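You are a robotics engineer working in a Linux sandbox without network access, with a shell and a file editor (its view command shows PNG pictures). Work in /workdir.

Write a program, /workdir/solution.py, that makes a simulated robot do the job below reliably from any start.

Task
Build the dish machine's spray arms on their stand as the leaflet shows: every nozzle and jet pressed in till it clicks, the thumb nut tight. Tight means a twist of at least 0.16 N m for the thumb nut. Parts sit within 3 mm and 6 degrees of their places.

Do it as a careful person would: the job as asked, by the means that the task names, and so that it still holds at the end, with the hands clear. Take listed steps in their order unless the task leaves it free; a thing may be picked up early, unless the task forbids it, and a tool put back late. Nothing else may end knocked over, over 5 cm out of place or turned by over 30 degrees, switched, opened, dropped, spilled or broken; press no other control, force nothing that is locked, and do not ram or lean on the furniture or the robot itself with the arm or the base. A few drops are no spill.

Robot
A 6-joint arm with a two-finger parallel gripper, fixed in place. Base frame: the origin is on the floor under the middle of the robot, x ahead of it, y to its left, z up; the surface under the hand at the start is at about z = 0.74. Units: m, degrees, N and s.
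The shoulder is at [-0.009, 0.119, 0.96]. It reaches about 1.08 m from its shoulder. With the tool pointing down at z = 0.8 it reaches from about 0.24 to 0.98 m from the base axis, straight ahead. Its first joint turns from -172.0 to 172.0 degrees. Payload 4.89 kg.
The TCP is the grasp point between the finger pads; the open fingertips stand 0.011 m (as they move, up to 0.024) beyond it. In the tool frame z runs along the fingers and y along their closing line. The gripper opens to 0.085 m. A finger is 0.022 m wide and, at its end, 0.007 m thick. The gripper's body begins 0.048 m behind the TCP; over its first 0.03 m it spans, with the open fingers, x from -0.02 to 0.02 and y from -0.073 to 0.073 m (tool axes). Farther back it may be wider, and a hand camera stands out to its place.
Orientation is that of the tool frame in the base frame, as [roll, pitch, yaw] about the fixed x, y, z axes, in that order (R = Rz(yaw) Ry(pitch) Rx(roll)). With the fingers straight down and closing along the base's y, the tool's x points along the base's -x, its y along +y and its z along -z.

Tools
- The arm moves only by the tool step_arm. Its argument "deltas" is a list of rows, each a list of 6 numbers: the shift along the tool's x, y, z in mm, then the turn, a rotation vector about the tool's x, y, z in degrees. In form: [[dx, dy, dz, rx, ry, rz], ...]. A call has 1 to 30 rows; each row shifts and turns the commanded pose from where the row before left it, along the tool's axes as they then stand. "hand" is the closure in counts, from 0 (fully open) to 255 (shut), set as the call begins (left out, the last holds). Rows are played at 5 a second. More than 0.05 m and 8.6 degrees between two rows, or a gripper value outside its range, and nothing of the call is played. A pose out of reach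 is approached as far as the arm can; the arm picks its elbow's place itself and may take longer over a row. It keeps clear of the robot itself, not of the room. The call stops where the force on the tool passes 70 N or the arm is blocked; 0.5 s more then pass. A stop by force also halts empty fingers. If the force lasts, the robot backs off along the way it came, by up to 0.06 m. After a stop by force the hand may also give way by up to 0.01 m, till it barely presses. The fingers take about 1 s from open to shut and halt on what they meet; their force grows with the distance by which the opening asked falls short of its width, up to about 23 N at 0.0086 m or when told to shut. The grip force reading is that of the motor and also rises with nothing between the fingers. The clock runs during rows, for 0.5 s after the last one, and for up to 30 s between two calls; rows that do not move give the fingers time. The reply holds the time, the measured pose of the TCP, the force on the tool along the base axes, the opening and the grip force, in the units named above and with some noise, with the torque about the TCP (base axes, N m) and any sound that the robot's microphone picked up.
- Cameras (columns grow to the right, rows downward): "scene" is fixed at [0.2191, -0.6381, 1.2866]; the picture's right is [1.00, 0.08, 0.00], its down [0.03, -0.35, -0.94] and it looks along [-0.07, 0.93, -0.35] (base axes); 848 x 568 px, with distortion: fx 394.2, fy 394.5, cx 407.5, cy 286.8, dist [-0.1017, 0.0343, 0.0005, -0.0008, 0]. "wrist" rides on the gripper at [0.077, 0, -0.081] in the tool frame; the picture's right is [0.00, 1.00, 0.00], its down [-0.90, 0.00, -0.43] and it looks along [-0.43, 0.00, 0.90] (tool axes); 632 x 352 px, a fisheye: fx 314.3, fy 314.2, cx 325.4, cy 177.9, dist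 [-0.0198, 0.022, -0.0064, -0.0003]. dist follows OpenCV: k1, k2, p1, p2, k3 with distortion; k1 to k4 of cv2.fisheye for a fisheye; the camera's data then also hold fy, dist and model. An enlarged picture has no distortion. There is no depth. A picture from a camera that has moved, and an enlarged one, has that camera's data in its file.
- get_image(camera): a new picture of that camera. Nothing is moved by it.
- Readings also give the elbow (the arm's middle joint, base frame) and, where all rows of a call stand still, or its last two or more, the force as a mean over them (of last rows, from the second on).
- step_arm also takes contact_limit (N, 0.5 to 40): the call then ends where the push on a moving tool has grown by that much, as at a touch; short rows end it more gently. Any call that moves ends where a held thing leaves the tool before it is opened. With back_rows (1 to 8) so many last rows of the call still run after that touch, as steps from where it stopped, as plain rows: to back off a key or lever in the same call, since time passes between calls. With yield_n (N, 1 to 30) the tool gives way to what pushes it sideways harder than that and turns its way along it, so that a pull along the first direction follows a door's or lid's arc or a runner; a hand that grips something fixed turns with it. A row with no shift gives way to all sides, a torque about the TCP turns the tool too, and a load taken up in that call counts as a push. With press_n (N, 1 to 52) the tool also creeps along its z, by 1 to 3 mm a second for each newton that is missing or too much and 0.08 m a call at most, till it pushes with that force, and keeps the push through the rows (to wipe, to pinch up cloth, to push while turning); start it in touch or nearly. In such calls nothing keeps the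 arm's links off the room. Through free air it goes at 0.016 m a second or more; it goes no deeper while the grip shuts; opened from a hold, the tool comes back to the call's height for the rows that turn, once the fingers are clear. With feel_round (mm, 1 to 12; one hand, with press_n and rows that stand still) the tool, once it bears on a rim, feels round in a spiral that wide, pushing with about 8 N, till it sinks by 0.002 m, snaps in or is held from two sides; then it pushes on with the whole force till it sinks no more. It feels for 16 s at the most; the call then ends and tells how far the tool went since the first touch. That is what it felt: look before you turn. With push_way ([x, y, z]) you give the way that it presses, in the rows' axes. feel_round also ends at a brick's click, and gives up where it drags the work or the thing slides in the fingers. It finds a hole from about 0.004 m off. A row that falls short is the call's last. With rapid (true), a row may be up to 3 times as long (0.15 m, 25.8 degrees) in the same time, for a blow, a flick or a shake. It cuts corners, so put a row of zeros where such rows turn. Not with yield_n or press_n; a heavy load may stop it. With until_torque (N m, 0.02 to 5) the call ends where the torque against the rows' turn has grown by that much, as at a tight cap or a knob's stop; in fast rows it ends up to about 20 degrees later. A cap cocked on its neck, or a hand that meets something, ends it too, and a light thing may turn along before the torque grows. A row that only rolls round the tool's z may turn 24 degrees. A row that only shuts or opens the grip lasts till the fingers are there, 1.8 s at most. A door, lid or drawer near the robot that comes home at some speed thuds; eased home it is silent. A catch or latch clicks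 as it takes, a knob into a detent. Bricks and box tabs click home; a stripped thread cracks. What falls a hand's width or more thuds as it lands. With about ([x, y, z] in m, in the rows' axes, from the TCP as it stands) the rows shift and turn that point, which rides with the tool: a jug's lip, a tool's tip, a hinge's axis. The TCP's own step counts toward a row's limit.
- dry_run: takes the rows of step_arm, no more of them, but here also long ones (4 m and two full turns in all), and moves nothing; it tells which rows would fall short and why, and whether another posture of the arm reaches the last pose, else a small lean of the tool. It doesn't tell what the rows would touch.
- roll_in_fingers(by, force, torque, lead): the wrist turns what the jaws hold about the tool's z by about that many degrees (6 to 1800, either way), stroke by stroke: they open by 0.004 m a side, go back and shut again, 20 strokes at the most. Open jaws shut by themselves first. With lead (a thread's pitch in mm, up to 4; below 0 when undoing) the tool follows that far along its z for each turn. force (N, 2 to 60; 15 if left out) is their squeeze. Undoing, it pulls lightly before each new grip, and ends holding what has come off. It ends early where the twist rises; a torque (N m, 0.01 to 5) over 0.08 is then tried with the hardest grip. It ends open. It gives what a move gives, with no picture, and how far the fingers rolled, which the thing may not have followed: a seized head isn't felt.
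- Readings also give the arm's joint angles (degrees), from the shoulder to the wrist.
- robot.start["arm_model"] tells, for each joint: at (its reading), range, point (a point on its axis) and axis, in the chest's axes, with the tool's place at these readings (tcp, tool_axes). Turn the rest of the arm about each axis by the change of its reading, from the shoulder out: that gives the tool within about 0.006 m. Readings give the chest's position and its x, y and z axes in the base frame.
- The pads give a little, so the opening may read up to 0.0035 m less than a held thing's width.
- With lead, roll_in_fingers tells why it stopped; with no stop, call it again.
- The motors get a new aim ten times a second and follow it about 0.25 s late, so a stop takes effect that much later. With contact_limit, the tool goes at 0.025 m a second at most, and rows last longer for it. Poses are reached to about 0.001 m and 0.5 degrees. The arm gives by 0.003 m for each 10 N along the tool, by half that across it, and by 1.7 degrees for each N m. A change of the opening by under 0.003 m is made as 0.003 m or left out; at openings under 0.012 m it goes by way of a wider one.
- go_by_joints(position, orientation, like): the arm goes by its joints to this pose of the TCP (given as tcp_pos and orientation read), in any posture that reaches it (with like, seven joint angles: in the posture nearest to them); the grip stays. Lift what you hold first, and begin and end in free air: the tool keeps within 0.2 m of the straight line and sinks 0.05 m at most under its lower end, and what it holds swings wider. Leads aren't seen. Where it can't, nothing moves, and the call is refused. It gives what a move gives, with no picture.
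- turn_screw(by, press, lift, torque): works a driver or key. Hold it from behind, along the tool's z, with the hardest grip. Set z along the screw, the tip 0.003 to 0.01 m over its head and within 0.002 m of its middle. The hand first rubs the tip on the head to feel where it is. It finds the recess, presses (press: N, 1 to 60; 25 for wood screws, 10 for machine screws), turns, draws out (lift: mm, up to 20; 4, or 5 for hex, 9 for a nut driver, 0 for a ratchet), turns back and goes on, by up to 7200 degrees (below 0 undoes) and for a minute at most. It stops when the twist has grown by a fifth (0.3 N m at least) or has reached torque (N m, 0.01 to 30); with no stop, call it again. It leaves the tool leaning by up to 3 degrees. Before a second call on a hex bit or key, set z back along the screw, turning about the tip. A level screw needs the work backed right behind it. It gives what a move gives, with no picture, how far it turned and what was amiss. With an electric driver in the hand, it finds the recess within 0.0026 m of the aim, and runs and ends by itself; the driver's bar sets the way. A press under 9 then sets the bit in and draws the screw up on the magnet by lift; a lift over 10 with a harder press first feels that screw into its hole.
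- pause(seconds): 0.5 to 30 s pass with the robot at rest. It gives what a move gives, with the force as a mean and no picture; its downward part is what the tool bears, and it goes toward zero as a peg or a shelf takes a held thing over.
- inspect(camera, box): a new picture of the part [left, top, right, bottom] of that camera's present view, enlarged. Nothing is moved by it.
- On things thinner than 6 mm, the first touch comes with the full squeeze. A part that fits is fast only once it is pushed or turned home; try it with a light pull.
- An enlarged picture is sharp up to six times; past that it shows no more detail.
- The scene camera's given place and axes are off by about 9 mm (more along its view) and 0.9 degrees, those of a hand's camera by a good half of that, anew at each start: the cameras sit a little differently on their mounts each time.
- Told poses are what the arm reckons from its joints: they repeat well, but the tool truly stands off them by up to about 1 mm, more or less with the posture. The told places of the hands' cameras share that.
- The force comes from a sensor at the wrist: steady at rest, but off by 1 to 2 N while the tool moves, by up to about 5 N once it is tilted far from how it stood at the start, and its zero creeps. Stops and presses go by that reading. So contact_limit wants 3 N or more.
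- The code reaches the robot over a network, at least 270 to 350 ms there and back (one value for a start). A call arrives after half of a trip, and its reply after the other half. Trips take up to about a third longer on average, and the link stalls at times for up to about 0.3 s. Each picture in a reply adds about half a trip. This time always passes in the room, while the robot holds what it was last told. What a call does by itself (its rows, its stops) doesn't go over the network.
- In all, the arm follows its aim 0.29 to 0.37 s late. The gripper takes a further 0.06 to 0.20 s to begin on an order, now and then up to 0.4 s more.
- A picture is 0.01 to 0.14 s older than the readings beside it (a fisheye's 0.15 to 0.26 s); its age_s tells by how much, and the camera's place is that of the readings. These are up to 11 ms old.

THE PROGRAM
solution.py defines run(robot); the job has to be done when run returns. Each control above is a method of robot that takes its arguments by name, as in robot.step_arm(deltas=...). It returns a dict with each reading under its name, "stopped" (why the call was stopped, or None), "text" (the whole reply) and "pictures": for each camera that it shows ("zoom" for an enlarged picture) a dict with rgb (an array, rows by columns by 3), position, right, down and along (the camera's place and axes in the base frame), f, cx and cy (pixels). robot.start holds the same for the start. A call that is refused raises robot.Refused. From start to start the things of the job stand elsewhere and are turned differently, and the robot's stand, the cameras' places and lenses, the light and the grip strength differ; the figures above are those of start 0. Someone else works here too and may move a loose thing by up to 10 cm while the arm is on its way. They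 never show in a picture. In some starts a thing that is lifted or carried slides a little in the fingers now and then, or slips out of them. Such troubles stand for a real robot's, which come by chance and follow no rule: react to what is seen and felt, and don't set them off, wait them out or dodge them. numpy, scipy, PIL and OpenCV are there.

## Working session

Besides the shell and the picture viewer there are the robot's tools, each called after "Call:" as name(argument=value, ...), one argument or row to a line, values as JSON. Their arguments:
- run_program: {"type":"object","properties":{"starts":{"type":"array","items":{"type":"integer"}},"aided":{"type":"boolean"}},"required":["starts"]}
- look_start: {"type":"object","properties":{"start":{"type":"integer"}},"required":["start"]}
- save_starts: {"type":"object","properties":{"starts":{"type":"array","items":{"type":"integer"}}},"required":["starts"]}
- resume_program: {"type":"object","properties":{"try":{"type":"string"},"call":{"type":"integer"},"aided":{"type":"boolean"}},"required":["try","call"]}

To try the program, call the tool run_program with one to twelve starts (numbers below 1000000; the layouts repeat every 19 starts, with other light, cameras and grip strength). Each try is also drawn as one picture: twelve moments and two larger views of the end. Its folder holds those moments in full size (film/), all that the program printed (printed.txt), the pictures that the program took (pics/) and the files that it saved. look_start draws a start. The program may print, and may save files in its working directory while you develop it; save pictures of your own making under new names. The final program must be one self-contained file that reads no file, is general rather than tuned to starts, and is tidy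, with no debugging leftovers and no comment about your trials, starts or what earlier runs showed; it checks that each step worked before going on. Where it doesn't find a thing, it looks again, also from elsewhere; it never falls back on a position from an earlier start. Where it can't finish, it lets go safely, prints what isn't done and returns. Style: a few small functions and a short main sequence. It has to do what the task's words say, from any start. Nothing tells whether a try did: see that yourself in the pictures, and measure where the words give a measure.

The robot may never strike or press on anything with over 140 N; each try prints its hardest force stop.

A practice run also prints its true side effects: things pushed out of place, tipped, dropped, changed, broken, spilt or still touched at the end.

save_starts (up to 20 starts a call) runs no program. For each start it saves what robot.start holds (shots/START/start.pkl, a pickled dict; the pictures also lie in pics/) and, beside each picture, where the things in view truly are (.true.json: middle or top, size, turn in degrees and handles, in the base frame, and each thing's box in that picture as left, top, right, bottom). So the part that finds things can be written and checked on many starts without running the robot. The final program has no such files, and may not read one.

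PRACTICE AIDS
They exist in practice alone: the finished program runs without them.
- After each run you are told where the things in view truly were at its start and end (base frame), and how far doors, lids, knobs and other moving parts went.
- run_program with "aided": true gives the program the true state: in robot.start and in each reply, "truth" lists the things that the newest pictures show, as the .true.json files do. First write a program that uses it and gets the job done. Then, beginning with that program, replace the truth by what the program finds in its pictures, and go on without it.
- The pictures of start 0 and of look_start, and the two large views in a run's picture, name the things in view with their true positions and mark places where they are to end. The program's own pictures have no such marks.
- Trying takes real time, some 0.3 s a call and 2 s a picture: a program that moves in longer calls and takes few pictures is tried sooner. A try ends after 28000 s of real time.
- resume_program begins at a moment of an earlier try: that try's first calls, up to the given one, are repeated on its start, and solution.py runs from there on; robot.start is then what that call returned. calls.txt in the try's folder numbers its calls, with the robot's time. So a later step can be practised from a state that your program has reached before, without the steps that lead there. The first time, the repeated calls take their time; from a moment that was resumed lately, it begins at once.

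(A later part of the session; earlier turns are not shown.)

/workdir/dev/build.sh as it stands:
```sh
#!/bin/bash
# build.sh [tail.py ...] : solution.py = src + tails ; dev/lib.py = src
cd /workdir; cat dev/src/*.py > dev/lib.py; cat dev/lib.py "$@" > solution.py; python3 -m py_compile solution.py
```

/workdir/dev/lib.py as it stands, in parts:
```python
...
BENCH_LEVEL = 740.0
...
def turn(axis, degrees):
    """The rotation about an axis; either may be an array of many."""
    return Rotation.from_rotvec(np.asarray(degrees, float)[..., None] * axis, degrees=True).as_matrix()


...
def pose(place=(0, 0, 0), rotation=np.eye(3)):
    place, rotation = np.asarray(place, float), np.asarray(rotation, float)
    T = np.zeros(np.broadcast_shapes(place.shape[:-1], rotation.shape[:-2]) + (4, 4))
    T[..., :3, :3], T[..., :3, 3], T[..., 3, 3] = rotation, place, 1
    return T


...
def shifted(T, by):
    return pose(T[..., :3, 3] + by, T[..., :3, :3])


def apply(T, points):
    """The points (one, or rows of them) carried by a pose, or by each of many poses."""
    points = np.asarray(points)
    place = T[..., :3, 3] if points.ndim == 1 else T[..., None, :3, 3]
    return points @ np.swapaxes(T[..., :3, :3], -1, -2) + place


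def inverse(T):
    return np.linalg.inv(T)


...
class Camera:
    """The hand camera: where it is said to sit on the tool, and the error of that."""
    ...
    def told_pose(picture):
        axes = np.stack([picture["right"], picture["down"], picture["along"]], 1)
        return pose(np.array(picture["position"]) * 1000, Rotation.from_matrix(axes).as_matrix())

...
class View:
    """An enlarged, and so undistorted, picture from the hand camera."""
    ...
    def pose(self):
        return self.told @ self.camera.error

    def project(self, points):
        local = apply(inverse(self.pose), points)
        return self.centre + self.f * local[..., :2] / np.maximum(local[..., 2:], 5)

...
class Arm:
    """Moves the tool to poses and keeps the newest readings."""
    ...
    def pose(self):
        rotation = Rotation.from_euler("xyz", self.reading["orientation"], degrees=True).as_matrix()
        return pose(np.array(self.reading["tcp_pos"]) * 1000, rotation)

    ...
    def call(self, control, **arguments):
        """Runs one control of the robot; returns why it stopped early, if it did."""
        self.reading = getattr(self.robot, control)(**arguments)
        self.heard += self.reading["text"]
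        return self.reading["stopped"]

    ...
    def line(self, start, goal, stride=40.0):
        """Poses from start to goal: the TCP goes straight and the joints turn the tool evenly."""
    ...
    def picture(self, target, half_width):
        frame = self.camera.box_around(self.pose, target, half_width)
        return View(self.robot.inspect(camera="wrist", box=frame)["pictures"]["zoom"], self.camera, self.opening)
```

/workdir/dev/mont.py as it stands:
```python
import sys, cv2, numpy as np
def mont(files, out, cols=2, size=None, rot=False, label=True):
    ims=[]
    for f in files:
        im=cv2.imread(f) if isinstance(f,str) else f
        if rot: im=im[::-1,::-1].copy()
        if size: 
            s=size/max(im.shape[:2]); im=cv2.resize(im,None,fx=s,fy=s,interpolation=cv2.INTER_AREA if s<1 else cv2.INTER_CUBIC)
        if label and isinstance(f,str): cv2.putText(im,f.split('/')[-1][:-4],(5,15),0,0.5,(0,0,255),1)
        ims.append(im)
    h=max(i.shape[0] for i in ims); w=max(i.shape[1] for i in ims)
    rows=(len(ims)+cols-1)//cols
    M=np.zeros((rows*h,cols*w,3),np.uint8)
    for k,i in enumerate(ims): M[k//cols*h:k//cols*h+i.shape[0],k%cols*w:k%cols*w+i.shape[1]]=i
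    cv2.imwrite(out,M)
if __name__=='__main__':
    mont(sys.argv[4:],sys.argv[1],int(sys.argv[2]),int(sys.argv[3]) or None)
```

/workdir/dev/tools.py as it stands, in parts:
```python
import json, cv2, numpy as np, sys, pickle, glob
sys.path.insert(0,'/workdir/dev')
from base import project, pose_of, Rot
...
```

Call:
run_program(
  starts=[10,11,12,13,14,15,16,17,18],
)

```text
start 10: the program ran to its end; ended at 42 s after 32 calls; force stops 0; side effects: none; picture: runs/011_start10/film.png
truly, at the start (base frame, m): wash arm middle [0.796, -0.244, 0.751], turned 137.0 degrees; rinse arm middle [0.569, -0.238, 0.748], turned -175.0 degrees; thrust bearing middle [0.536, -0.58, 0.745], turned -66.0 degrees; spacer sleeve middle [0.34, -0.384, 0.757], turned -58.0 degrees; top washer middle [0.359, -0.466, 0.744], turned 71.0 degrees; wash nozzle middle [0.282, -0.767, 0.75], turned -106.0 degrees; wash nozzle middle [0.389, -0.547, 0.75], turned 24.0 degrees; wash nozzle middle [0.428, -0.403, 0.75], turned -30.0 degrees; wash nozzle middle [0.371, -0.785, 0.75], turned -75.0 degrees; wash nozzle middle [0.2, -0.458, 0.75], turned 11.0 degrees; wash nozzle middle [0.303, -0.64, 0.758], turned -80.0 degrees; rinse jet middle [0.242, -0.697, 0.748], turned 180.0 degrees; rinse jet middle [0.26, -0.487, 0.756], turned -127.0 degrees; rinse jet middle [0.143, -0.589, 0.748], turned -167.0 degrees; rinse jet middle [0.192, -0.631, 0.748], turned -135.0 degrees; thumb nut middle [0.282, -0.849, 0.749], turned -105.0 degrees
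truly, at the end (base frame, m): wash arm middle [0.796, -0.244, 0.751], turned 137.0 degrees; rinse arm middle [0.569, -0.238, 0.748], turned -175.0 degrees; thrust bearing middle [0.536, -0.58, 0.745], turned -66.0 degrees; spacer sleeve middle [0.34, -0.384, 0.757], turned -58.0 degrees; top washer middle [0.359, -0.466, 0.744], turned 71.0 degrees; wash nozzle middle [0.282, -0.767, 0.75], turned -106.0 degrees; wash nozzle middle [0.389, -0.547, 0.75], turned 24.0 degrees; wash nozzle middle [0.428, -0.403, 0.75], turned -30.0 degrees; wash nozzle middle [0.371, -0.785, 0.75], turned -75.0 degrees; wash nozzle middle [0.2, -0.458, 0.75], turned 11.0 degrees; wash nozzle middle [0.303, -0.64, 0.758], turned -80.0 degrees; rinse jet middle [0.242, -0.697, 0.748], turned 180.0 degrees; rinse jet middle [0.26, -0.487, 0.756], turned -127.0 degrees; rinse jet middle [0.143, -0.589, 0.748], turned -167.0 degrees; rinse jet middle [0.192, -0.631, 0.748], turned -135.0 degrees; thumb nut middle [0.282, -0.849, 0.749], turned -105.0 degrees

start 11: the program ran to its end; ended at 43 s after 32 calls; force stops 0; side effects: none; picture: runs/011_start11/film.png
truly, at the start (base frame, m): wash arm middle [0.43, 0.357, 0.751], turned -109.0 degrees; rinse arm middle [0.269, 0.581, 0.748], turned -22.0 degrees; thrust bearing middle [0.786, -0.144, 0.749], turned 151.0 degrees; spacer sleeve middle [0.785, 0.238, 0.757], turned -33.0 degrees; top washer middle [0.536, 0.222, 0.75], turned 67.0 degrees; wash nozzle middle [0.633, 0.079, 0.75], turned 28.0 degrees; wash nozzle middle [0.902, -0.047, 0.75], turned 1.0 degrees; wash nozzle middle [0.583, 0.279, 0.75], turned -153.0 degrees; wash nozzle middle [0.766, 0.128, 0.75], turned -25.0 degrees; wash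 nozzle middle [0.96, 0.007, 0.75], turned -170.0 degrees; wash nozzle middle [0.651, -0.103, 0.75], turned -19.0 degrees; rinse jet middle [0.937, 0.056, 0.756], turned -40.0 degrees; rinse jet middle [0.582, 0.042, 0.748], turned 123.0 degrees; rinse jet middle [0.722, -0.002, 0.756], turned -179.0 degrees; rinse jet middle [0.745, 0.215, 0.748], turned -20.0 degrees; thumb nut middle [0.708, -0.169, 0.749], turned -127.0 degrees
truly, at the end (base frame, m): wash arm middle [0.43, 0.357, 0.751], turned -109.0 degrees; rinse arm middle [0.269, 0.581, 0.748], turned -22.0 degrees; thrust bearing middle [0.786, -0.144, 0.749], turned 151.0 degrees; spacer sleeve middle [0.785, 0.238, 0.757], turned -33.0 degrees; top washer middle [0.536, 0.222, 0.75], turned 67.0 degrees; wash nozzle middle [0.633, 0.079, 0.75], turned 28.0 degrees; wash nozzle middle [0.902, -0.047, 0.75], turned 1.0 degrees; wash nozzle middle [0.583, 0.279, 0.75], turned -153.0 degrees; wash nozzle middle [0.766, 0.128, 0.75], turned -25.0 degrees; wash nozzle middle [0.96, 0.007, 0.75], turned -170.0 degrees; wash nozzle middle [0.651, -0.103, 0.75], turned -19.0 degrees; rinse jet middle [0.937, 0.056, 0.756], turned -40.0 degrees; rinse jet middle [0.582, 0.042, 0.748], turned 123.0 degrees; rinse jet middle [0.722, -0.002, 0.756], turned -179.0 degrees; rinse jet middle [0.745, 0.215, 0.748], turned -20.0 degrees; thumb nut middle [0.708, -0.169, 0.749], turned -127.0 degrees

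start 12: the program ran to its end; ended at 45 s after 32 calls; force stops 0; side effects: none; picture: runs/011_start12/film.png
truly, at the start (base frame, m): wash arm middle [0.486, 0.425, 0.751], turned 42.0 degrees; rinse arm middle [0.51, 0.599, 0.748], turned -116.0 degrees; thrust bearing middle [0.729, -0.132, 0.745], turned -77.0 degrees; spacer sleeve middle [0.776, 0.168, 0.757], turned -57.0 degrees; top washer middle [0.837, 0.251, 0.744], turned 157.0 degrees; wash nozzle middle [1.003, 0.107, 0.75], turned 179.0 degrees; wash nozzle middle [0.88, -0.08, 0.75], turned 111.0 degrees; wash nozzle middle [0.659, -0.07, 0.75], turned 8.0 degrees; wash nozzle middle [1.016, 0.029, 0.75], turned -68.0 degrees; wash nozzle middle [0.863, -0.038, 0.758], turned 11.0 degrees; wash nozzle middle [0.59, 0.139, 0.75], turned 101.0 degrees; rinse jet middle [0.852, -0.136, 0.748], turned 83.0 degrees; rinse jet middle [0.749, 0.273, 0.748], turned -138.0 degrees; rinse jet middle [0.904, 0.227, 0.748], turned 94.0 degrees; rinse jet middle [0.602, -0.015, 0.748], turned 99.0 degrees; thumb nut middle [0.657, 0.104, 0.749], turned -103.0 degrees
truly, at the end (base frame, m): wash arm middle [0.486, 0.425, 0.751], turned 42.0 degrees; rinse arm middle [0.51, 0.599, 0.748], turned -116.0 degrees; thrust bearing middle [0.729, -0.132, 0.745], turned -77.0 degrees; spacer sleeve middle [0.776, 0.168, 0.757], turned -57.0 degrees; top washer middle [0.837, 0.251, 0.744], turned 157.0 degrees; wash nozzle middle [1.003, 0.107, 0.75], turned 179.0 degrees; wash nozzle middle [0.88, -0.08, 0.75], turned 111.0 degrees; wash nozzle middle [0.659, -0.07, 0.75], turned 8.0 degrees; wash nozzle middle [1.016, 0.029, 0.75], turned -68.0 degrees; wash nozzle middle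 [0.863, -0.038, 0.758], turned 11.0 degrees; wash nozzle middle [0.59, 0.139, 0.75], turned 101.0 degrees; rinse jet middle [0.852, -0.136, 0.748], turned 83.0 degrees; rinse jet middle [0.749, 0.273, 0.748], turned -138.0 degrees; rinse jet middle [0.904, 0.227, 0.748], turned 94.0 degrees; rinse jet middle [0.602, -0.015, 0.748], turned 99.0 degrees; thumb nut middle [0.657, 0.104, 0.749], turned -103.0 degrees

start 13: the program crashed; ended at 6 s after 5 calls; force stops 0; side effects: none; picture: runs/011_start13/film.png
truly, at the start (base frame, m): wash arm middle [0.286, 0.346, 0.751], turned -129.0 degrees; rinse arm middle [0.111, 0.453, 0.748], turned -97.0 degrees; thrust bearing middle [0.626, 0.201, 0.745], turned 10.0 degrees; spacer sleeve middle [0.784, -0.112, 0.757], turned 145.0 degrees; top washer middle [0.435, 0.01, 0.744], turned -149.0 degrees; wash nozzle middle [0.512, 0.15, 0.756], turned 67.0 degrees; wash nozzle middle [0.517, 0.041, 0.75], turned -7.0 degrees; wash nozzle middle [0.517, -0.123, 0.75], turned 124.0 degrees; wash nozzle middle [0.711, -0.164, 0.75], turned 28.0 degrees; wash nozzle middle [0.855, -0.056, 0.75], turned 177.0 degrees; wash nozzle middle [0.727, 0.158, 0.75], turned 60.0 degrees; rinse jet middle [0.502, -0.001, 0.748], turned -43.0 degrees; rinse jet middle [0.546, -0.016, 0.75], turned 135.0 degrees; rinse jet middle [0.708, 0.214, 0.748], turned -66.0 degrees; rinse jet middle [0.453, 0.073, 0.748], turned 22.0 degrees; thumb nut middle [0.902, 0.045, 0.749], turned 104.0 degrees
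truly, at the end (base frame, m): wash arm middle [0.286, 0.346, 0.751], turned -129.0 degrees; rinse arm middle [0.111, 0.453, 0.748], turned -97.0 degrees; thrust bearing middle [0.626, 0.201, 0.745], turned 10.0 degrees; spacer sleeve middle [0.784, -0.112, 0.757], turned 145.0 degrees; top washer middle [0.435, 0.01, 0.744], turned -149.0 degrees; wash nozzle middle [0.512, 0.15, 0.756], turned 67.0 degrees; wash nozzle middle [0.517, 0.041, 0.75], turned -7.0 degrees; wash nozzle middle [0.517, -0.123, 0.75], turned 124.0 degrees; wash nozzle middle [0.711, -0.164, 0.75], turned 28.0 degrees; wash nozzle middle [0.855, -0.056, 0.75], turned 177.0 degrees; wash nozzle middle [0.727, 0.158, 0.75], turned 60.0 degrees; rinse jet middle [0.502, -0.001, 0.748], turned -43.0 degrees; rinse jet middle [0.546, -0.016, 0.75], turned 135.0 degrees; rinse jet middle [0.708, 0.214, 0.748], turned -66.0 degrees; rinse jet middle [0.453, 0.073, 0.748], turned 22.0 degrees; thumb nut middle [0.902, 0.045, 0.749], turned 104.0 degrees
Traceback (most recent call last):
  File "solution.py", line 604, in run
    arm.land([goal])
    ~~~~~~~~^^^^^^^^
  File "solution.py", line 563, in land
    return self.follow([*poses[:-1], near, goal, goal], **options)
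           ~~~~~~~~~~~^^^^^^^^^^^^^^^^^^^^^^^^^^^^^^^^^^^^^^^^^^^^
  File "solution.py", line 541, in follow
    stopped = self.call("step_arm", deltas=rows[first:first + 30], **options)
  File "solution.py", line 529, in call
    self.reading = getattr(self.robot, control)(**arguments)
                   ~~~~~~~~~~~~~~~~~~~~~~~~~~~~^^^^^^^^^^^^^
Refused: row 1 steps farther than a row can; nothing moved

start 14: the program ran to its end; ended at 44 s after 32 calls; force stops 0; side effects: none; picture: runs/011_start14/film.png
truly, at the start (base frame, m): wash arm middle [0.378, 0.577, 0.751], turned -149.0 degrees; rinse arm middle [0.259, 0.676, 0.748], turned -136.0 degrees; thrust bearing middle [0.601, 0.469, 0.752], turned 136.0 degrees; spacer sleeve middle [0.605, 0.247, 0.757], turned -93.0 degrees; top washer middle [0.433, 0.278, 0.744], turned 52.0 degrees; wash nozzle middle [0.721, 0.275, 0.75], turned -171.0 degrees; wash nozzle middle [0.66, 0.398, 0.75], turned 112.0 degrees; wash nozzle middle [0.727, 0.19, 0.758], turned 105.0 degrees; wash nozzle middle [0.892, 0.152, 0.75], turned 58.0 degrees; wash nozzle middle [0.582, 0.122, 0.75], turned -77.0 degrees; wash nozzle middle [0.695, -0.009, 0.75], turned 32.0 degrees; rinse jet middle [0.644, 0.009, 0.748], turned -139.0 degrees; rinse jet middle [0.555, 0.273, 0.748], turned 33.0 degrees; rinse jet middle [0.738, 0.383, 0.748], turned 65.0 degrees; rinse jet middle [0.61, 0.331, 0.754], turned 133.0 degrees; thumb nut middle [0.957, 0.351, 0.749], turned -159.0 degrees
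truly, at the end (base frame, m): wash arm middle [0.378, 0.577, 0.751], turned -149.0 degrees; rinse arm middle [0.259, 0.676, 0.748], turned -136.0 degrees; thrust bearing middle [0.601, 0.469, 0.752], turned 136.0 degrees; spacer sleeve middle [0.605, 0.247, 0.757], turned -93.0 degrees; top washer middle [0.433, 0.278, 0.744], turned 52.0 degrees; wash nozzle middle [0.721, 0.275, 0.75], turned -171.0 degrees; wash nozzle middle [0.66, 0.398, 0.75], turned 112.0 degrees; wash nozzle middle [0.727, 0.19, 0.758], turned 105.0 degrees; wash nozzle middle [0.892, 0.152, 0.75], turned 58.0 degrees; wash nozzle middle [0.582, 0.122, 0.75], turned -77.0 degrees; wash nozzle middle [0.695, -0.009, 0.75], turned 32.0 degrees; rinse jet middle [0.644, 0.009, 0.748], turned -139.0 degrees; rinse jet middle [0.555, 0.273, 0.748], turned 33.0 degrees; rinse jet middle [0.738, 0.383, 0.748], turned 65.0 degrees; rinse jet middle [0.61, 0.331, 0.754], turned 133.0 degrees; thumb nut middle [0.957, 0.351, 0.749], turned -159.0 degrees

start 15: the program crashed; ended at 6 s after 5 calls; force stops 0; side effects: none; picture: runs/011_start15/film.png
truly, at the start (base frame, m): wash arm middle [0.639, 0.358, 0.751], turned 115.0 degrees; rinse arm middle [0.243, 0.577, 0.748], turned 14.0 degrees; thrust bearing middle [0.616, -0.079, 0.745], turned -10.0 degrees; spacer sleeve middle [0.573, -0.019, 0.757], turned -170.0 degrees; top washer middle [0.38, 0.246, 0.744], turned 150.0 degrees; wash nozzle middle [0.793, -0.014, 0.75], turned -33.0 degrees; wash nozzle middle [0.805, -0.061, 0.75], turned -25.0 degrees; wash nozzle middle [0.846, 0.078, 0.758], turned 44.0 degrees; wash nozzle middle [0.577, 0.06, 0.75], turned 46.0 degrees; wash nozzle middle [0.542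, 0.142, 0.75], turned -66.0 degrees; wash nozzle middle [0.897, 0.201, 0.75], turned -99.0 degrees; rinse jet middle [0.913, 0.082, 0.748], turned -11.0 degrees; rinse jet middle [0.541, 0.25, 0.754], turned 27.0 degrees; rinse jet middle [0.912, 0.159, 0.748], turned -101.0 degrees; rinse jet middle [0.506, 0.161, 0.748], turned -28.0 degrees; thumb nut middle [0.714, 0.065, 0.757], turned -51.0 degrees
truly, at the end (base frame, m): wash arm middle [0.639, 0.358, 0.751], turned 115.0 degrees; rinse arm middle [0.243, 0.577, 0.748], turned 14.0 degrees; thrust bearing middle [0.616, -0.079, 0.745], turned -10.0 degrees; spacer sleeve middle [0.573, -0.019, 0.757], turned -170.0 degrees; top washer middle [0.38, 0.246, 0.744], turned 150.0 degrees; wash nozzle middle [0.793, -0.014, 0.75], turned -33.0 degrees; wash nozzle middle [0.805, -0.061, 0.75], turned -25.0 degrees; wash nozzle middle [0.846, 0.078, 0.758], turned 44.0 degrees; wash nozzle middle [0.577, 0.06, 0.75], turned 46.0 degrees; wash nozzle middle [0.542, 0.142, 0.75], turned -66.0 degrees; wash nozzle middle [0.897, 0.201, 0.75], turned -99.0 degrees; rinse jet middle [0.913, 0.082, 0.748], turned -11.0 degrees; rinse jet middle [0.541, 0.25, 0.754], turned 27.0 degrees; rinse jet middle [0.912, 0.159, 0.748], turned -101.0 degrees; rinse jet middle [0.506, 0.161, 0.748], turned -28.0 degrees; thumb nut middle [0.714, 0.065, 0.757], turned -51.0 degrees
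Traceback (most recent call last):
  File "solution.py", line 604, in run
    arm.land([goal])
    ~~~~~~~~^^^^^^^^
  File "solution.py", line 563, in land
    return self.follow([*poses[:-1], near, goal, goal], **options)
           ~~~~~~~~~~~^^^^^^^^^^^^^^^^^^^^^^^^^^^^^^^^^^^^^^^^^^^^
  File "solution.py", line 541, in follow
    stopped = self.call("step_arm", deltas=rows[first:first + 30], **options)
  File "solution.py", line 529, in call
    self.reading = getattr(self.robot, control)(**arguments)
                   ~~~~~~~~~~~~~~~~~~~~~~~~~~~~^^^^^^^^^^^^^
Refused: row 1 steps farther than a row can; nothing moved

start 16: the program ran to its end; ended at 42 s after 32 calls; force stops 0; side effects: none; picture: runs/011_start16/film.png
truly, at the start (base frame, m): wash arm middle [0.272, 0.63, 0.751], turned 109.0 degrees; rinse arm middle [0.092, 0.609, 0.748], turned -55.0 degrees; thrust bearing middle [0.716, -0.05, 0.745], turned -98.0 degrees; spacer sleeve middle [0.439, 0.207, 0.757], turned 91.0 degrees; top washer middle [0.651, 0.262, 0.744], turned 22.0 degrees; wash nozzle middle [0.593, 0.365, 0.75], turned 93.0 degrees; wash nozzle middle [0.583, 0.212, 0.75], turned -149.0 degrees; wash nozzle middle [0.542, 0.2, 0.756], turned 49.0 degrees; wash nozzle middle [0.703, 0.236, 0.75], turned 160.0 degrees; wash nozzle middle [0.799, 0.038, 0.75], turned -42.0 degrees; wash nozzle middle [0.715, 0.284, 0.75], turned -114.0 degrees; rinse jet middle [0.482, 0.048, 0.748], turned 162.0 degrees; rinse jet middle [0.424, 0.041, 0.748], turned 88.0 degrees; rinse jet middle [0.666, -0.089, 0.748], turned 105.0 degrees; rinse jet middle [0.502, -0.063, 0.748], turned -61.0 degrees; thumb nut middle [0.476, -0.018, 0.749], turned -117.0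 degrees
truly, at the end (base frame, m): wash arm middle [0.272, 0.63, 0.751], turned 109.0 degrees; rinse arm middle [0.092, 0.609, 0.748], turned -55.0 degrees; thrust bearing middle [0.716, -0.05, 0.745], turned -98.0 degrees; spacer sleeve middle [0.439, 0.207, 0.757], turned 91.0 degrees; top washer middle [0.651, 0.262, 0.744], turned 22.0 degrees; wash nozzle middle [0.593, 0.365, 0.75], turned 93.0 degrees; wash nozzle middle [0.583, 0.212, 0.75], turned -149.0 degrees; wash nozzle middle [0.542, 0.2, 0.756], turned 49.0 degrees; wash nozzle middle [0.703, 0.236, 0.75], turned 160.0 degrees; wash nozzle middle [0.799, 0.038, 0.75], turned -42.0 degrees; wash nozzle middle [0.715, 0.284, 0.75], turned -114.0 degrees; rinse jet middle [0.482, 0.048, 0.748], turned 162.0 degrees; rinse jet middle [0.424, 0.041, 0.748], turned 88.0 degrees; rinse jet middle [0.666, -0.089, 0.748], turned 105.0 degrees; rinse jet middle [0.502, -0.063, 0.748], turned -61.0 degrees; thumb nut middle [0.476, -0.018, 0.749], turned -117.0 degrees

start 17: the program ran to its end; ended at 45 s after 32 calls; force stops 0; side effects: none; picture: runs/011_start17/film.png
truly, at the start (base frame, m): wash arm middle [0.398, 0.387, 0.751], turned 37.0 degrees; rinse arm middle [0.285, 0.456, 0.748], turned -153.0 degrees; thrust bearing middle [0.614, 0.095, 0.745], turned 168.0 degrees; spacer sleeve middle [1.029, -0.01, 0.757], turned -18.0 degrees; top washer middle [0.94, 0.025, 0.752], turned -126.0 degrees; wash nozzle middle [0.477, 0.23, 0.75], turned -25.0 degrees; wash nozzle middle [0.927, -0.063, 0.75], turned -60.0 degrees; wash nozzle middle [0.622, -0.005, 0.75], turned -44.0 degrees; wash nozzle middle [0.579, 0.329, 0.75], turned -61.0 degrees; wash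 nozzle middle [0.73, 0.065, 0.75], turned -138.0 degrees; wash nozzle middle [0.87, 0.204, 0.75], turned -75.0 degrees; rinse jet middle [0.684, 0.077, 0.748], turned -113.0 degrees; rinse jet middle [0.897, 0.124, 0.748], turned -137.0 degrees; rinse jet middle [0.757, 0.205, 0.748], turned 37.0 degrees; rinse jet middle [0.739, 0.13, 0.748], turned 143.0 degrees; thumb nut middle [0.578, 0.043, 0.749], turned -110.0 degrees
truly, at the end (base frame, m): wash arm middle [0.398, 0.387, 0.751], turned 37.0 degrees; rinse arm middle [0.285, 0.456, 0.748], turned -153.0 degrees; thrust bearing middle [0.614, 0.095, 0.745], turned 168.0 degrees; spacer sleeve middle [1.029, -0.01, 0.757], turned -18.0 degrees; top washer middle [0.94, 0.025, 0.752], turned -126.0 degrees; wash nozzle middle [0.477, 0.23, 0.75], turned -25.0 degrees; wash nozzle middle [0.927, -0.063, 0.75], turned -60.0 degrees; wash nozzle middle [0.622, -0.005, 0.75], turned -44.0 degrees; wash nozzle middle [0.579, 0.329, 0.75], turned -61.0 degrees; wash nozzle middle [0.73, 0.065, 0.75], turned -138.0 degrees; wash nozzle middle [0.87, 0.204, 0.75], turned -75.0 degrees; rinse jet middle [0.684, 0.077, 0.748], turned -113.0 degrees; rinse jet middle [0.897, 0.124, 0.748], turned -137.0 degrees; rinse jet middle [0.757, 0.205, 0.748], turned 37.0 degrees; rinse jet middle [0.739, 0.13, 0.748], turned 143.0 degrees; thumb nut middle [0.578, 0.043, 0.749], turned -110.0 degrees

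start 18: the program ran to its end; ended at 43 s after 32 calls; force stops 0; side effects: none; picture: runs/011_start18/film.png
truly, at the start (base frame, m): wash arm middle [0.49, 0.312, 0.751], turned -67.0 degrees; rinse arm middle [0.487, 0.677, 0.748], turned 25.0 degrees; thrust bearing middle [0.699, 0.063, 0.745], turned 142.0 degrees; spacer sleeve middle [0.827, 0.227, 0.757], turned -110.0 degrees; top washer middle [0.729, 0.291, 0.744], turned 171.0 degrees; wash nozzle middle [0.977, 0.037, 0.75], turned -102.0 degrees; wash nozzle middle [0.61, 0.069, 0.75], turned -63.0 degrees; wash nozzle middle [1.026, 0.141, 0.75], turned 22.0 degrees; wash nozzle middle [0.85, -0.044, 0.758], turned -76.0 degrees; wash nozzle middle [0.921, -0.069, 0.75], turned 137.0 degrees; wash nozzle middle [0.808, -0.102, 0.75], turned -43.0 degrees; rinse jet middle [0.767, 0.114, 0.748], turned 15.0 degrees; rinse jet middle [0.763, -0.048, 0.748], turned -125.0 degrees; rinse jet middle [1.022, 0.05, 0.748], turned 111.0 degrees; rinse jet middle [0.662, 0.114, 0.748], turned 168.0 degrees; thumb nut middle [0.719, 0.141, 0.749], turned 32.0 degrees
truly, at the end (base frame, m): wash arm middle [0.49, 0.312, 0.751], turned -67.0 degrees; rinse arm middle [0.487, 0.677, 0.748], turned 25.0 degrees; thrust bearing middle [0.699, 0.063, 0.745], turned 142.0 degrees; spacer sleeve middle [0.827, 0.227, 0.757], turned -110.0 degrees; top washer middle [0.729, 0.291, 0.744], turned 171.0 degrees; wash nozzle middle [0.977, 0.037, 0.75], turned -102.0 degrees; wash nozzle middle [0.61, 0.069, 0.75], turned -63.0 degrees; wash nozzle middle [1.026, 0.141, 0.75], turned 22.0 degrees; wash nozzle middle [0.85, -0.044, 0.758], turned -76.0 degrees; wash nozzle middle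 [0.921, -0.069, 0.75], turned 137.0 degrees; wash nozzle middle [0.808, -0.102, 0.75], turned -43.0 degrees; rinse jet middle [0.767, 0.114, 0.748], turned 15.0 degrees; rinse jet middle [0.763, -0.048, 0.748], turned -125.0 degrees; rinse jet middle [1.022, 0.05, 0.748], turned 111.0 degrees; rinse jet middle [0.662, 0.114, 0.748], turned 168.0 degrees; thumb nut middle [0.719, 0.141, 0.749], turned 32.0 degrees
```

```bash
cd /workdir && cat runs/011_start13/calls.txt | cut -c1-700; cat runs/010_start[1-3]/land.txt
```

```text
1 0.2 s inspect
2 0.7 s inspect
3 3.8 s step_arm
4 5.2 s pause
-62.5 None [ 0.21 -0.29  0.6 ] [ 0.21 -0.29  0.5 ] [0.11 0.01 0.2 ]
-37.5 None [ 0.18  0.3  -0.4 ] [ 0.18  0.1  -0.4 ] [ 0.08  0.2  -0.1 ]
-12.5 None [ 0.01 -0.2   0.3 ] [ 0.01 -0.4   0.4 ] [-0.09 -0.3   0.4 ]
12.5 None [1.39 1.17 1.3 ] [1.39 1.07 1.3 ] [-0.71  0.27  0.3 ]
37.5 None [ 0.56 -0.08 -2.1 ] [ 0.66 -0.08 -2.  ] [ 0.56  0.02 -0.3 ]
62.5 None [-0.28  0.19 -0.1 ] [-0.08  0.09 -0.1 ] [-0.08  0.09 -0.3 ]
-62.5 None [ 0.19  0.52 -0.4 ] [ 0.19  0.62 -0.4 ] [-0.11 -0.38  0.4 ]
-37.5 None [ 0.23 -0.15 -0.4 ] [ 0.23 -0.15 -0.3 ] [ 0.13 -0.15 -0.4 ]
-12.5 None [ 0.51 -0.06  0.2 ] [ 0.51 -0.16  0.3 ] [-0.99  0.24  0.3 ]
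12.5 None [-0.12 -0.53  1.4 ] [-0.12 -0.63  1.4 ] [ 0.68  0.27 -0.2 ]
37.5 None [-0.69 -0.64 -0.6 ] [-0.59 -0.74 -0.6 ] [-0.19 -0.04 -0.7 ]
62.5 None [0.53 0.68 0.3 ] [0.53 0.68 0.2 ] [0.03 0.08 0.2 ]
-62.5 None [ 0.49 -0.52  0.4 ] [ 0.59 -0.42  0.4 ] [-0.31  0.58  0.6 ]
-37.5 None [0.25 0.08 1.6 ] [ 0.15 -0.02  1.6 ] [-0.15  0.08 -0.4 ]
-12.5 None [-0.43  0.2  -0.2 ] [-0.43  0.1  -0.2 ] [0.37 0.2  0.4 ]
12.5 None [-0.8  -0.24  0.2 ] [-0.8  -0.24  0.3 ] [ 0.3  -0.04  0.1 ]
37.5 None [-1.31 -0.87 -1.3 ] [-1.31 -0.87 -1.3 ] [-0.11 -0.37  0.6 ]
62.5 None [-0.18 -0.66 -0.4 ] [-0.18 -0.56 -0.4 ] [-0.18  0.74 -0.3 ]
```

View /workdir/runs/011_start13/film.png

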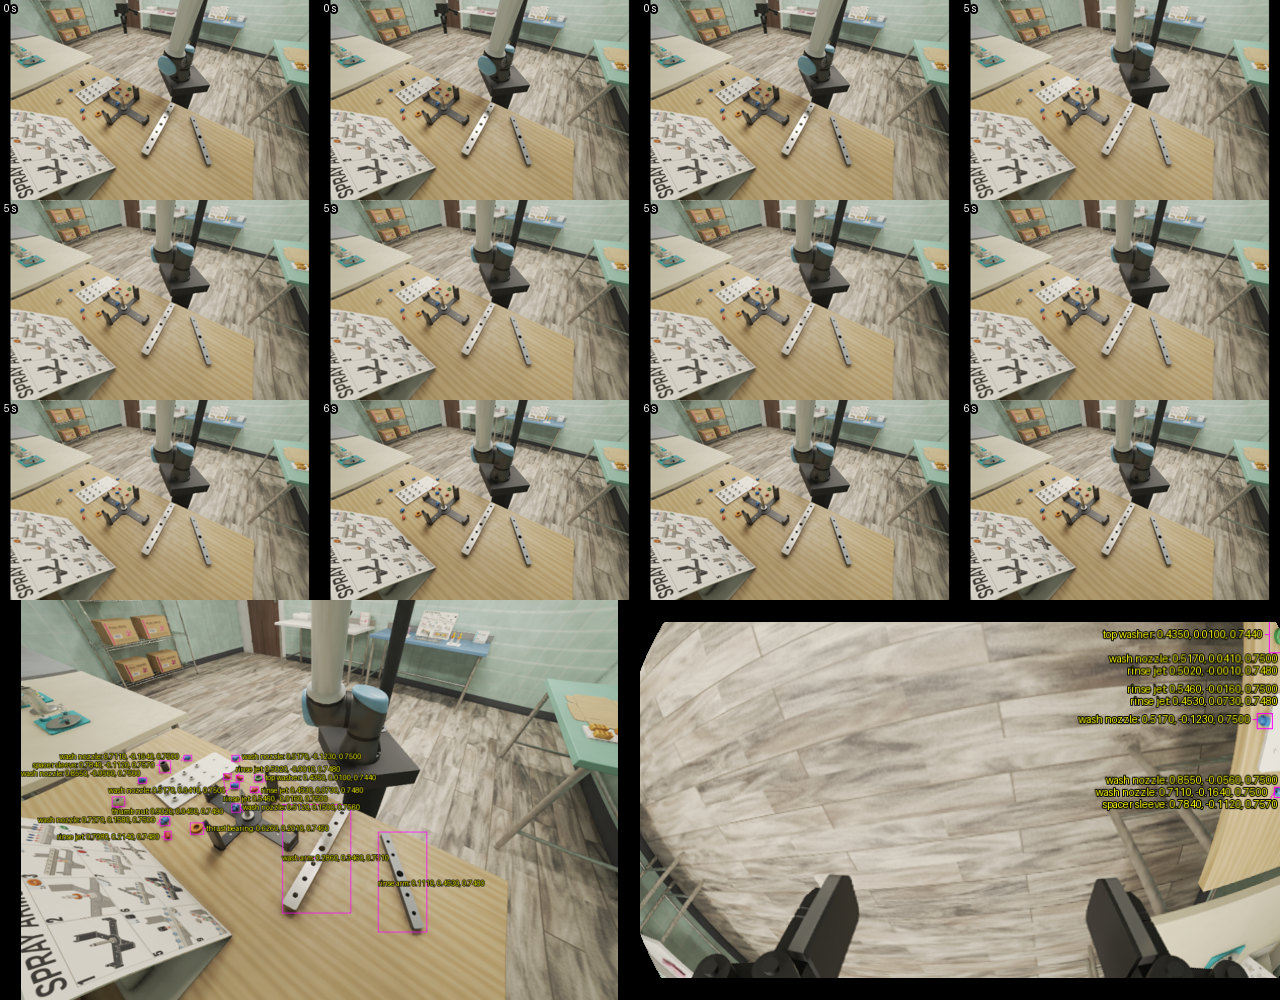

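```bash
cd /workdir && cat > dev/tails/track.py <<'EOF'


def aimed(place, heading, lean):
    return pose(place, turn(Z, heading) @ turn(Y, -np.asarray(lean, float)) @ np.diag([-1.0, 1, -1]))

def rows_of(start, poses):
    poses = np.array([start, *poses])
    steps = inverse(poses[:-1]) @ poses[1:]
    return np.c_[steps[:, :3, 3], Rotation.from_matrix(steps[:, :3, :3]).as_rotvec(degrees=True)].tolist()

def run(robot):
    arm = Arm(robot)
    aim = arm.pose
    out = turn(Z, -108) @ X
    print(robot.dry_run(deltas=rows_of(aim, arm.line(aim, aimed(out * 560 + Z * 1140, -108, 15))))["text"])
    def go(poses, tag):
        nonlocal aim
        s = arm.call("step_arm", deltas=rows_of(aim, poses))
        aim = poses[-1]
        E = arm.pose
        print(tag, s, np.round(E[:3, 3] - aim[:3, 3], 2), np.round(Rotation.from_matrix(E[:3, :3] @ aim[:3, :3].T).as_rotvec(degrees=True), 2))
    rng = np.random.default_rng(0)
    for k in range(5):
        az = rng.uniform(-10, 40)
        goal = aimed(turn(Z, az) @ X * rng.uniform(450, 620) + Z * 1100, az + rng.uniform(-60, 60), rng.uniform(0, 35))
        go(arm.line(aim, goal), "long")
        go([shifted(goal, 3 * Z), goal], "3mm")
        go([shifted(goal, 3 * Z), goal, goal, goal], "3mm+")
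        go([shifted(goal, 6 * Z), goal, goal], "6mm")
        go([shifted(goal, 0.4 * X), shifted(goal, 0.4 * X)], "0.4x")
        go([shifted(goal, 0.8 * X), shifted(goal, 0.8 * X)], "0.4x")
        go([shifted(goal, 1.2 * X), shifted(goal, 1.2 * X)], "0.4x")
        go([shifted(goal, 1.6 * X), shifted(goal, 1.6 * X)], "0.4x")
    for d in (-37.5, -12.5, 12.5, 37.5, 62.5):
        az = 10 + d
        out = turn(Z, az) @ X
        go(arm.line(aim, aimed(out * 560 + Z * (BENCH_LEVEL + 400), az, 15)), "survey")
        arm.picture(out * 580 + Z * BENCH_LEVEL, 260)
        arm.picture(out * 880 + Z * BENCH_LEVEL, 290)
EOF
dev/build.sh dev/tails/track.py
```

```text
(no output)
```

Call:
run_program(
  starts=[13,15],
)

```text
start 13: the program ran to its end; ended at 82 s after 56 calls; force stops 0; side effects: none; picture: runs/012_start13/film.png
truly, at the start (base frame, m): wash arm middle [0.286, 0.346, 0.751], turned -129.0 degrees; rinse arm middle [0.111, 0.453, 0.748], turned -97.0 degrees; thrust bearing middle [0.626, 0.201, 0.745], turned 10.0 degrees; spacer sleeve middle [0.784, -0.112, 0.757], turned 145.0 degrees; top washer middle [0.435, 0.01, 0.744], turned -149.0 degrees; wash nozzle middle [0.512, 0.15, 0.756], turned 67.0 degrees; wash nozzle middle [0.517, 0.041, 0.75], turned -7.0 degrees; wash nozzle middle [0.517, -0.123, 0.75], turned 124.0 degrees; wash nozzle middle [0.711, -0.164, 0.75], turned 28.0 degrees; wash nozzle middle [0.855, -0.056, 0.75], turned 177.0 degrees; wash nozzle middle [0.727, 0.158, 0.75], turned 60.0 degrees; rinse jet middle [0.502, -0.001, 0.748], turned -43.0 degrees; rinse jet middle [0.546, -0.016, 0.75], turned 135.0 degrees; rinse jet middle [0.708, 0.214, 0.748], turned -66.0 degrees; rinse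 jet middle [0.453, 0.073, 0.748], turned 22.0 degrees; thumb nut middle [0.902, 0.045, 0.749], turned 104.0 degrees
truly, at the end (base frame, m): wash arm middle [0.286, 0.346, 0.751], turned -129.0 degrees; rinse arm middle [0.111, 0.453, 0.748], turned -97.0 degrees; thrust bearing middle [0.626, 0.201, 0.745], turned 10.0 degrees; spacer sleeve middle [0.784, -0.112, 0.757], turned 145.0 degrees; top washer middle [0.435, 0.01, 0.744], turned -149.0 degrees; wash nozzle middle [0.512, 0.15, 0.756], turned 67.0 degrees; wash nozzle middle [0.517, 0.041, 0.75], turned -7.0 degrees; wash nozzle middle [0.517, -0.123, 0.75], turned 124.0 degrees; wash nozzle middle [0.711, -0.164, 0.75], turned 28.0 degrees; wash nozzle middle [0.855, -0.056, 0.75], turned 177.0 degrees; wash nozzle middle [0.727, 0.158, 0.75], turned 60.0 degrees; rinse jet middle [0.502, -0.001, 0.748], turned -43.0 degrees; rinse jet middle [0.546, -0.016, 0.75], turned 135.0 degrees; rinse jet middle [0.708, 0.214, 0.748], turned -66.0 degrees; rinse jet middle [0.453, 0.073, 0.748], turned 22.0 degrees; thumb nut middle [0.902, 0.045, 0.749], turned 104.0 degrees
would fall short: row 10, 11, 12, 13, 14, 15, 16, 17 (row 10: the arm would meet the robot's body; short by 0.037 m and 6.0 degrees; no clear posture reaches the last pose from here)
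long None [-0.55  0.77 -0.1 ] [-0.54  0.09  0.13]
3mm None [ 0.15 -0.23 -0.2 ] [-0.1   0.04  0.13]
3mm+ None [ 0.15 -0.23 -0.4 ] [-0.1   0.04  0.13]
6mm None [ 0.15 -0.23 -0.7 ] [-0.1   0.04  0.13]
0.4x None [-0.25 -0.23 -0.6 ] [-0.1   0.04  0.13]
0.4x None [ 0.25 -0.43 -0.4 ] [-0.1   0.04  0.13]
0.4x None [-0.25 -0.43 -0.3 ] [-0.1   0.04  0.13]
0.4x None [-0.65 -0.43 -0.3 ] [-0.1   0.04  0.13]
long None [-0.05 -0.13 -0.2 ] [-0.02 -0.11 -0.  ]
3mm None [-0.35 -0.03 -0.2 ] [-0.09 -0.04 -0.  ]
3mm+ None [-0.35 -0.03 -0.3 ] [-0.09 -0.04 -0.  ]
6mm None [-0.35 -0.03 -0.5 ] [-0.09 -0.04 -0.  ]
0.4x None [-0.65 -0.03 -0.5 ] [-0.09 -0.04 -0.  ]
0.4x None [-0.25 -0.23 -0.4 ] [-0.09 -0.04 -0.  ]
0.4x None [-0.65 -0.23 -0.4 ] [-0.09 -0.04 -0.  ]
0.4x None [ 0.15  0.37 -0.6 ] [-0.09 -0.04 -0.  ]
long None [-0.09 -0.38  0.7 ] [ 0.31 -0.09  0.02]
3mm None [ 0.21 -0.08  0.1 ] [0.14 0.02 0.12]
3mm+ None [ 0.01 -0.18 -0.2 ] [0.14 0.02 0.12]
6mm None [-0.19 -0.18  0.1 ] [0.14 0.02 0.12]
0.4x None [ 0.31 -0.38  0.1 ] [0.06 0.08 0.12]
0.4x None [-0.09 -0.38  0.1 ] [0.14 0.02 0.12]
0.4x None [-0.49 -0.38  0.1 ] [0.14 0.02 0.12]
0.4x None [ 0.11 -0.48  0.1 ] [0.06 0.08 0.12]
long None [-0.35 -0.03 -0.4 ] [-0.04  0.02 -0.13]
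3mm None [ 0.15 -0.13 -0.3 ] [ 0.01  0.11 -0.12]
3mm+ None [-0.65  0.07 -0.3 ] [ 0.01  0.11 -0.12]
6mm None [-0.45  0.07 -0.5 ] [ 0.01  0.11 -0.12]
0.4x None [-0.85  0.07 -0.3 ] [ 0.01  0.11 -0.12]
0.4x None [-0.05  0.07 -0.4 ] [ 0.01  0.11 -0.12]
0.4x None [-0.45  0.07 -0.4 ] [ 0.01  0.11 -0.12]
0.4x None [-0.85  0.07 -0.4 ] [ 0.01  0.11 -0.12]
long None [-0.08 -0.08 -0.1 ] [-0.05  0.29  0.18]
3mm None [-0.18 -0.18 -0.1 ] [-0.03  0.19  0.28]
3mm+ None [-0.08 -0.18  0.2 ] [-0.03  0.19  0.28]
6mm None [ 0.02 -0.08  0.  ] [-0.03  0.19  0.28]
0.4x None [-0.38 -0.08  0.1 ] [-0.03  0.19  0.28]
0.4x None [ 0.02 -0.38  0.1 ] [-0.03  0.19  0.28]
0.4x None [-0.38 -0.38  0.1 ] [-0.03  0.19  0.28]
0.4x None [-0.78 -0.38  0.1 ] [-0.03  0.19  0.28]
survey None [-0.23 -0.32 -0.2 ] [0.36 0.27 0.15]
survey None [-0.07 -0.07  0.4 ] [ 0.01  0.2  -0.1 ]
survey None [ 0.03  0.1  -0.6 ] [-0.01 -0.22 -0.13]
survey None [-0.23 -0.08 -0.8 ] [-0.21  0.06 -0.03]
survey None [-0.6  -0.18 -0.9 ] [-0.06 -0.18  0.05]

start 15: the program ran to its end; ended at 79 s after 56 calls; force stops 0; side effects: none; picture: runs/012_start15/film.png
truly, at the start (base frame, m): wash arm middle [0.639, 0.358, 0.751], turned 115.0 degrees; rinse arm middle [0.243, 0.577, 0.748], turned 14.0 degrees; thrust bearing middle [0.616, -0.079, 0.745], turned -10.0 degrees; spacer sleeve middle [0.573, -0.019, 0.757], turned -170.0 degrees; top washer middle [0.38, 0.246, 0.744], turned 150.0 degrees; wash nozzle middle [0.793, -0.014, 0.75], turned -33.0 degrees; wash nozzle middle [0.805, -0.061, 0.75], turned -25.0 degrees; wash nozzle middle [0.846, 0.078, 0.758], turned 44.0 degrees; wash nozzle middle [0.577, 0.06, 0.75], turned 46.0 degrees; wash nozzle middle [0.542, 0.142, 0.75], turned -66.0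 degrees; wash nozzle middle [0.897, 0.201, 0.75], turned -99.0 degrees; rinse jet middle [0.913, 0.082, 0.748], turned -11.0 degrees; rinse jet middle [0.541, 0.25, 0.754], turned 27.0 degrees; rinse jet middle [0.912, 0.159, 0.748], turned -101.0 degrees; rinse jet middle [0.506, 0.161, 0.748], turned -28.0 degrees; thumb nut middle [0.714, 0.065, 0.757], turned -51.0 degrees
truly, at the end (base frame, m): wash arm middle [0.639, 0.358, 0.751], turned 115.0 degrees; rinse arm middle [0.243, 0.577, 0.748], turned 14.0 degrees; thrust bearing middle [0.616, -0.079, 0.745], turned -10.0 degrees; spacer sleeve middle [0.573, -0.019, 0.757], turned -170.0 degrees; top washer middle [0.38, 0.246, 0.744], turned 150.0 degrees; wash nozzle middle [0.793, -0.014, 0.75], turned -33.0 degrees; wash nozzle middle [0.805, -0.061, 0.75], turned -25.0 degrees; wash nozzle middle [0.846, 0.078, 0.758], turned 44.0 degrees; wash nozzle middle [0.577, 0.06, 0.75], turned 46.0 degrees; wash nozzle middle [0.542, 0.142, 0.75], turned -66.0 degrees; wash nozzle middle [0.897, 0.201, 0.75], turned -99.0 degrees; rinse jet middle [0.913, 0.082, 0.748], turned -11.0 degrees; rinse jet middle [0.541, 0.25, 0.754], turned 27.0 degrees; rinse jet middle [0.912, 0.159, 0.748], turned -101.0 degrees; rinse jet middle [0.506, 0.161, 0.748], turned -28.0 degrees; thumb nut middle [0.714, 0.065, 0.757], turned -51.0 degrees
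would fall short: row 10, 11, 12, 13, 14, 15, 16, 17, 18 (row 10: the arm would meet the robot's body; short by 0.004 m and 1.0 degrees; no clear posture reaches the last pose from here)
long None [-0.45 -0.03  0.  ] [0.01 0.2  0.23]
3mm None [-0.55  0.07  0.2 ] [0.1  0.15 0.34]
3mm+ None [-0.45 -0.03  0.3 ] [0.1  0.15 0.34]
6mm None [-0.45 -0.03  0.2 ] [0.1  0.15 0.34]
0.4x None [-0.05  0.17  0.3 ] [0.1  0.15 0.34]
0.4x None [-0.45  0.07  0.3 ] [0.1  0.15 0.34]
0.4x None [-0.85  0.17  0.2 ] [0.1  0.15 0.34]
0.4x None [-0.15  0.27  0.3 ] [0.1  0.15 0.34]
long None [-1.55  0.47 -0.3 ] [-0.02 -0.11  0.1 ]
3mm None [-0.35  0.37  0.2 ] [ 0.12 -0.12  0.04]
3mm+ None [-0.45  0.27 -0.4 ] [ 0.12 -0.12  0.04]
6mm None [-0.45  0.27 -0.4 ] [ 0.12 -0.12  0.04]
0.4x None [-0.85  0.27 -0.3 ] [ 0.12 -0.12  0.04]
0.4x None [-1.25  0.27 -0.3 ] [ 0.12 -0.12  0.04]
0.4x None [-0.45  0.37 -0.3 ] [ 0.12 -0.12  0.04]
0.4x None [-0.95  0.37 -0.3 ] [ 0.12 -0.12  0.04]
long None [ 0.31 -0.08  0.2 ] [0.14 0.02 0.22]
3mm None [-0.09  0.02 -0.1 ] [ 0.   -0.    0.22]
3mm+ None [-0.19  0.02  0.1 ] [ 0.   -0.    0.22]
6mm None [-0.59  0.02 -0.1 ] [ 0.   -0.    0.22]
0.4x None [-0.09  0.02 -0.4 ] [ 0.   -0.    0.22]
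0.4x None [-0.49  0.02 -0.3 ] [ 0.   -0.    0.22]
0.4x None [-0.89  0.02 -0.3 ] [ 0.   -0.    0.22]
0.4x None [-0.29  0.12 -0.2 ] [ 0.   -0.    0.22]
long None [-0.75 -0.03 -0.5 ] [ 0.05 -0.03  0.17]
3mm None [-0.65 -0.13  0.1 ] [0.14 0.15 0.19]
3mm+ None [-0.55 -0.13 -0.1 ] [0.14 0.15 0.19]
6mm None [-0.35 -0.13  0.  ] [0.14 0.15 0.19]
0.4x None [-0.75 -0.13  0.1 ] [0.14 0.15 0.19]
0.4x None [-0.05 -0.13  0.  ] [0.14 0.15 0.19]
0.4x None [-0.55 -0.13  0.  ] [0.14 0.15 0.19]
0.4x None [-0.95 -0.13 -0.1 ] [0.14 0.15 0.19]
long None [-0.38  0.32 -0.2 ] [ 0.1   0.01 -0.1 ]
3mm None [-0.38  0.32  0.1 ] [ 0.11 -0.09  0.  ]
3mm+ None [-0.28  0.32  0.3 ] [ 0.11 -0.09  0.  ]
6mm None [-1.28  0.52  0.4 ] [ 0.02 -0.1  -0.02]
0.4x None [-0.58  0.72  0.3 ] [ 0.11 -0.09  0.  ]
0.4x None [-0.98  0.72  0.3 ] [ 0.11 -0.09  0.  ]
0.4x None [-0.28 -0.38  0.1 ] [ 0.11 -0.09  0.  ]
0.4x None [-0.78 -0.38  0.1 ] [ 0.11 -0.09  0.  ]
survey None [-0.13 -0.22  0.  ] [ 0.13 -0.18  0.05]
survey None [0.03 0.43 0.2 ] [-0.18  0.31 -0.15]
survey None [-0.77  0.2  -0.1 ] [-0.22  0.02  0.05]
survey None [-1.03  0.02 -1.2 ] [-0.2  -0.21  0.02]
survey None [-0.7  -0.38 -1.  ] [-0.15 -0.15 -0.05]
```

```bash
cd /workdir
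cat > dev/data.py <<'EOF'
import sys, json, glob, pickle, cv2, numpy as np
sys.path.insert(0,'/workdir/dev')
import lib
from lib import *
from mont import mont
def load(path):
    path=path.replace('.png','')
    d=json.load(open(path+'.json'))
    for k in ('position','right','down','along'): d[k]=np.array(d[k],float)
    d['rgb']=cv2.imread(path+'.png')[...,::-1].copy()
    return d
def start_of(n): return pickle.load(open(f'/workdir/shots/{n}/start.pkl','rb'))
def tool_of(s): return pose(np.array(s['tcp_pos'])*1000, Rotation.from_euler('xyz',s['orientation'],degrees=True).as_matrix())
def survey(n):
    s=start_of(n); cam=Camera(s,tool_of(s))
    files=[f for r in ('009','010','011','012') for f in sorted(glob.glob(f'/workdir/runs/{r}_start{n}/pics/*zoom.png'))]
    return [View(load(f),cam,85.0) for f in files]
def truth(n):
    out=[]
    for c in ('scene','wrist'):
        for t in json.load(open(f'/workdir/shots/{n}/pics/000_{c}.true.json'))['things']:
            if not any(t['name']==o['name'] and t['centre']==o['centre'] for o in out): out.append(t)
    return out
def overlay(view,things,im=None,col=(0,255,0),s=1):
    if im is None: im=cv2.resize(view.rgb[...,::-1],None,fx=s,fy=s,interpolation=cv2.INTER_CUBIC)
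    for t in things:
        for solid in t.solids:
            px=(view.project(solid)+0.5)*s-0.5
            if np.abs(px).max()>5000: continue
            cv2.polylines(im,[cv2.convexHull(np.round(px*16).astype(np.int32))],True,col,1,cv2.LINE_AA,4)
        for m in t.kind.marks:
            px=(view.project(apply(t.pose,m))+0.5)*s-0.5
            if np.abs(px).max()>5000: continue
            cv2.polylines(im,[np.round(px*16).astype(np.int32)],True,(255,0,255),1,cv2.LINE_AA,4)
    return im
EOF
cat > /tmp/a.py <<'EOF'
import sys; sys.path.insert(0,'/workdir/dev')
from data import *
ims=[]
for n in range(19):
    vs=survey(n); print(n,len(vs),len(truth(n)),end=' | ')
    ims.append(cv2.putText(vs[0].rgb[...,::-1].copy(),str(n),(5,30),0,1,(0,0,255),2))
mont(ims,'/workdir/v/a.png',5,380)
EOF
python3 /tmp/a.py
```

```text
0 14 16 | 1 14 16 | 2 14 16 | 3 14 16 | 4 14 16 | 5 14 16 | 6 14 16 | 7 14 16 | 8 14 16 | 9 14 16 | 10 14 16 | 11 14 16 | 12 14 16 | 13 12 16 | 14 14 16 | 15 12 16 | 16 14 16 | 17 14 16 | 18 14 16 | 
```

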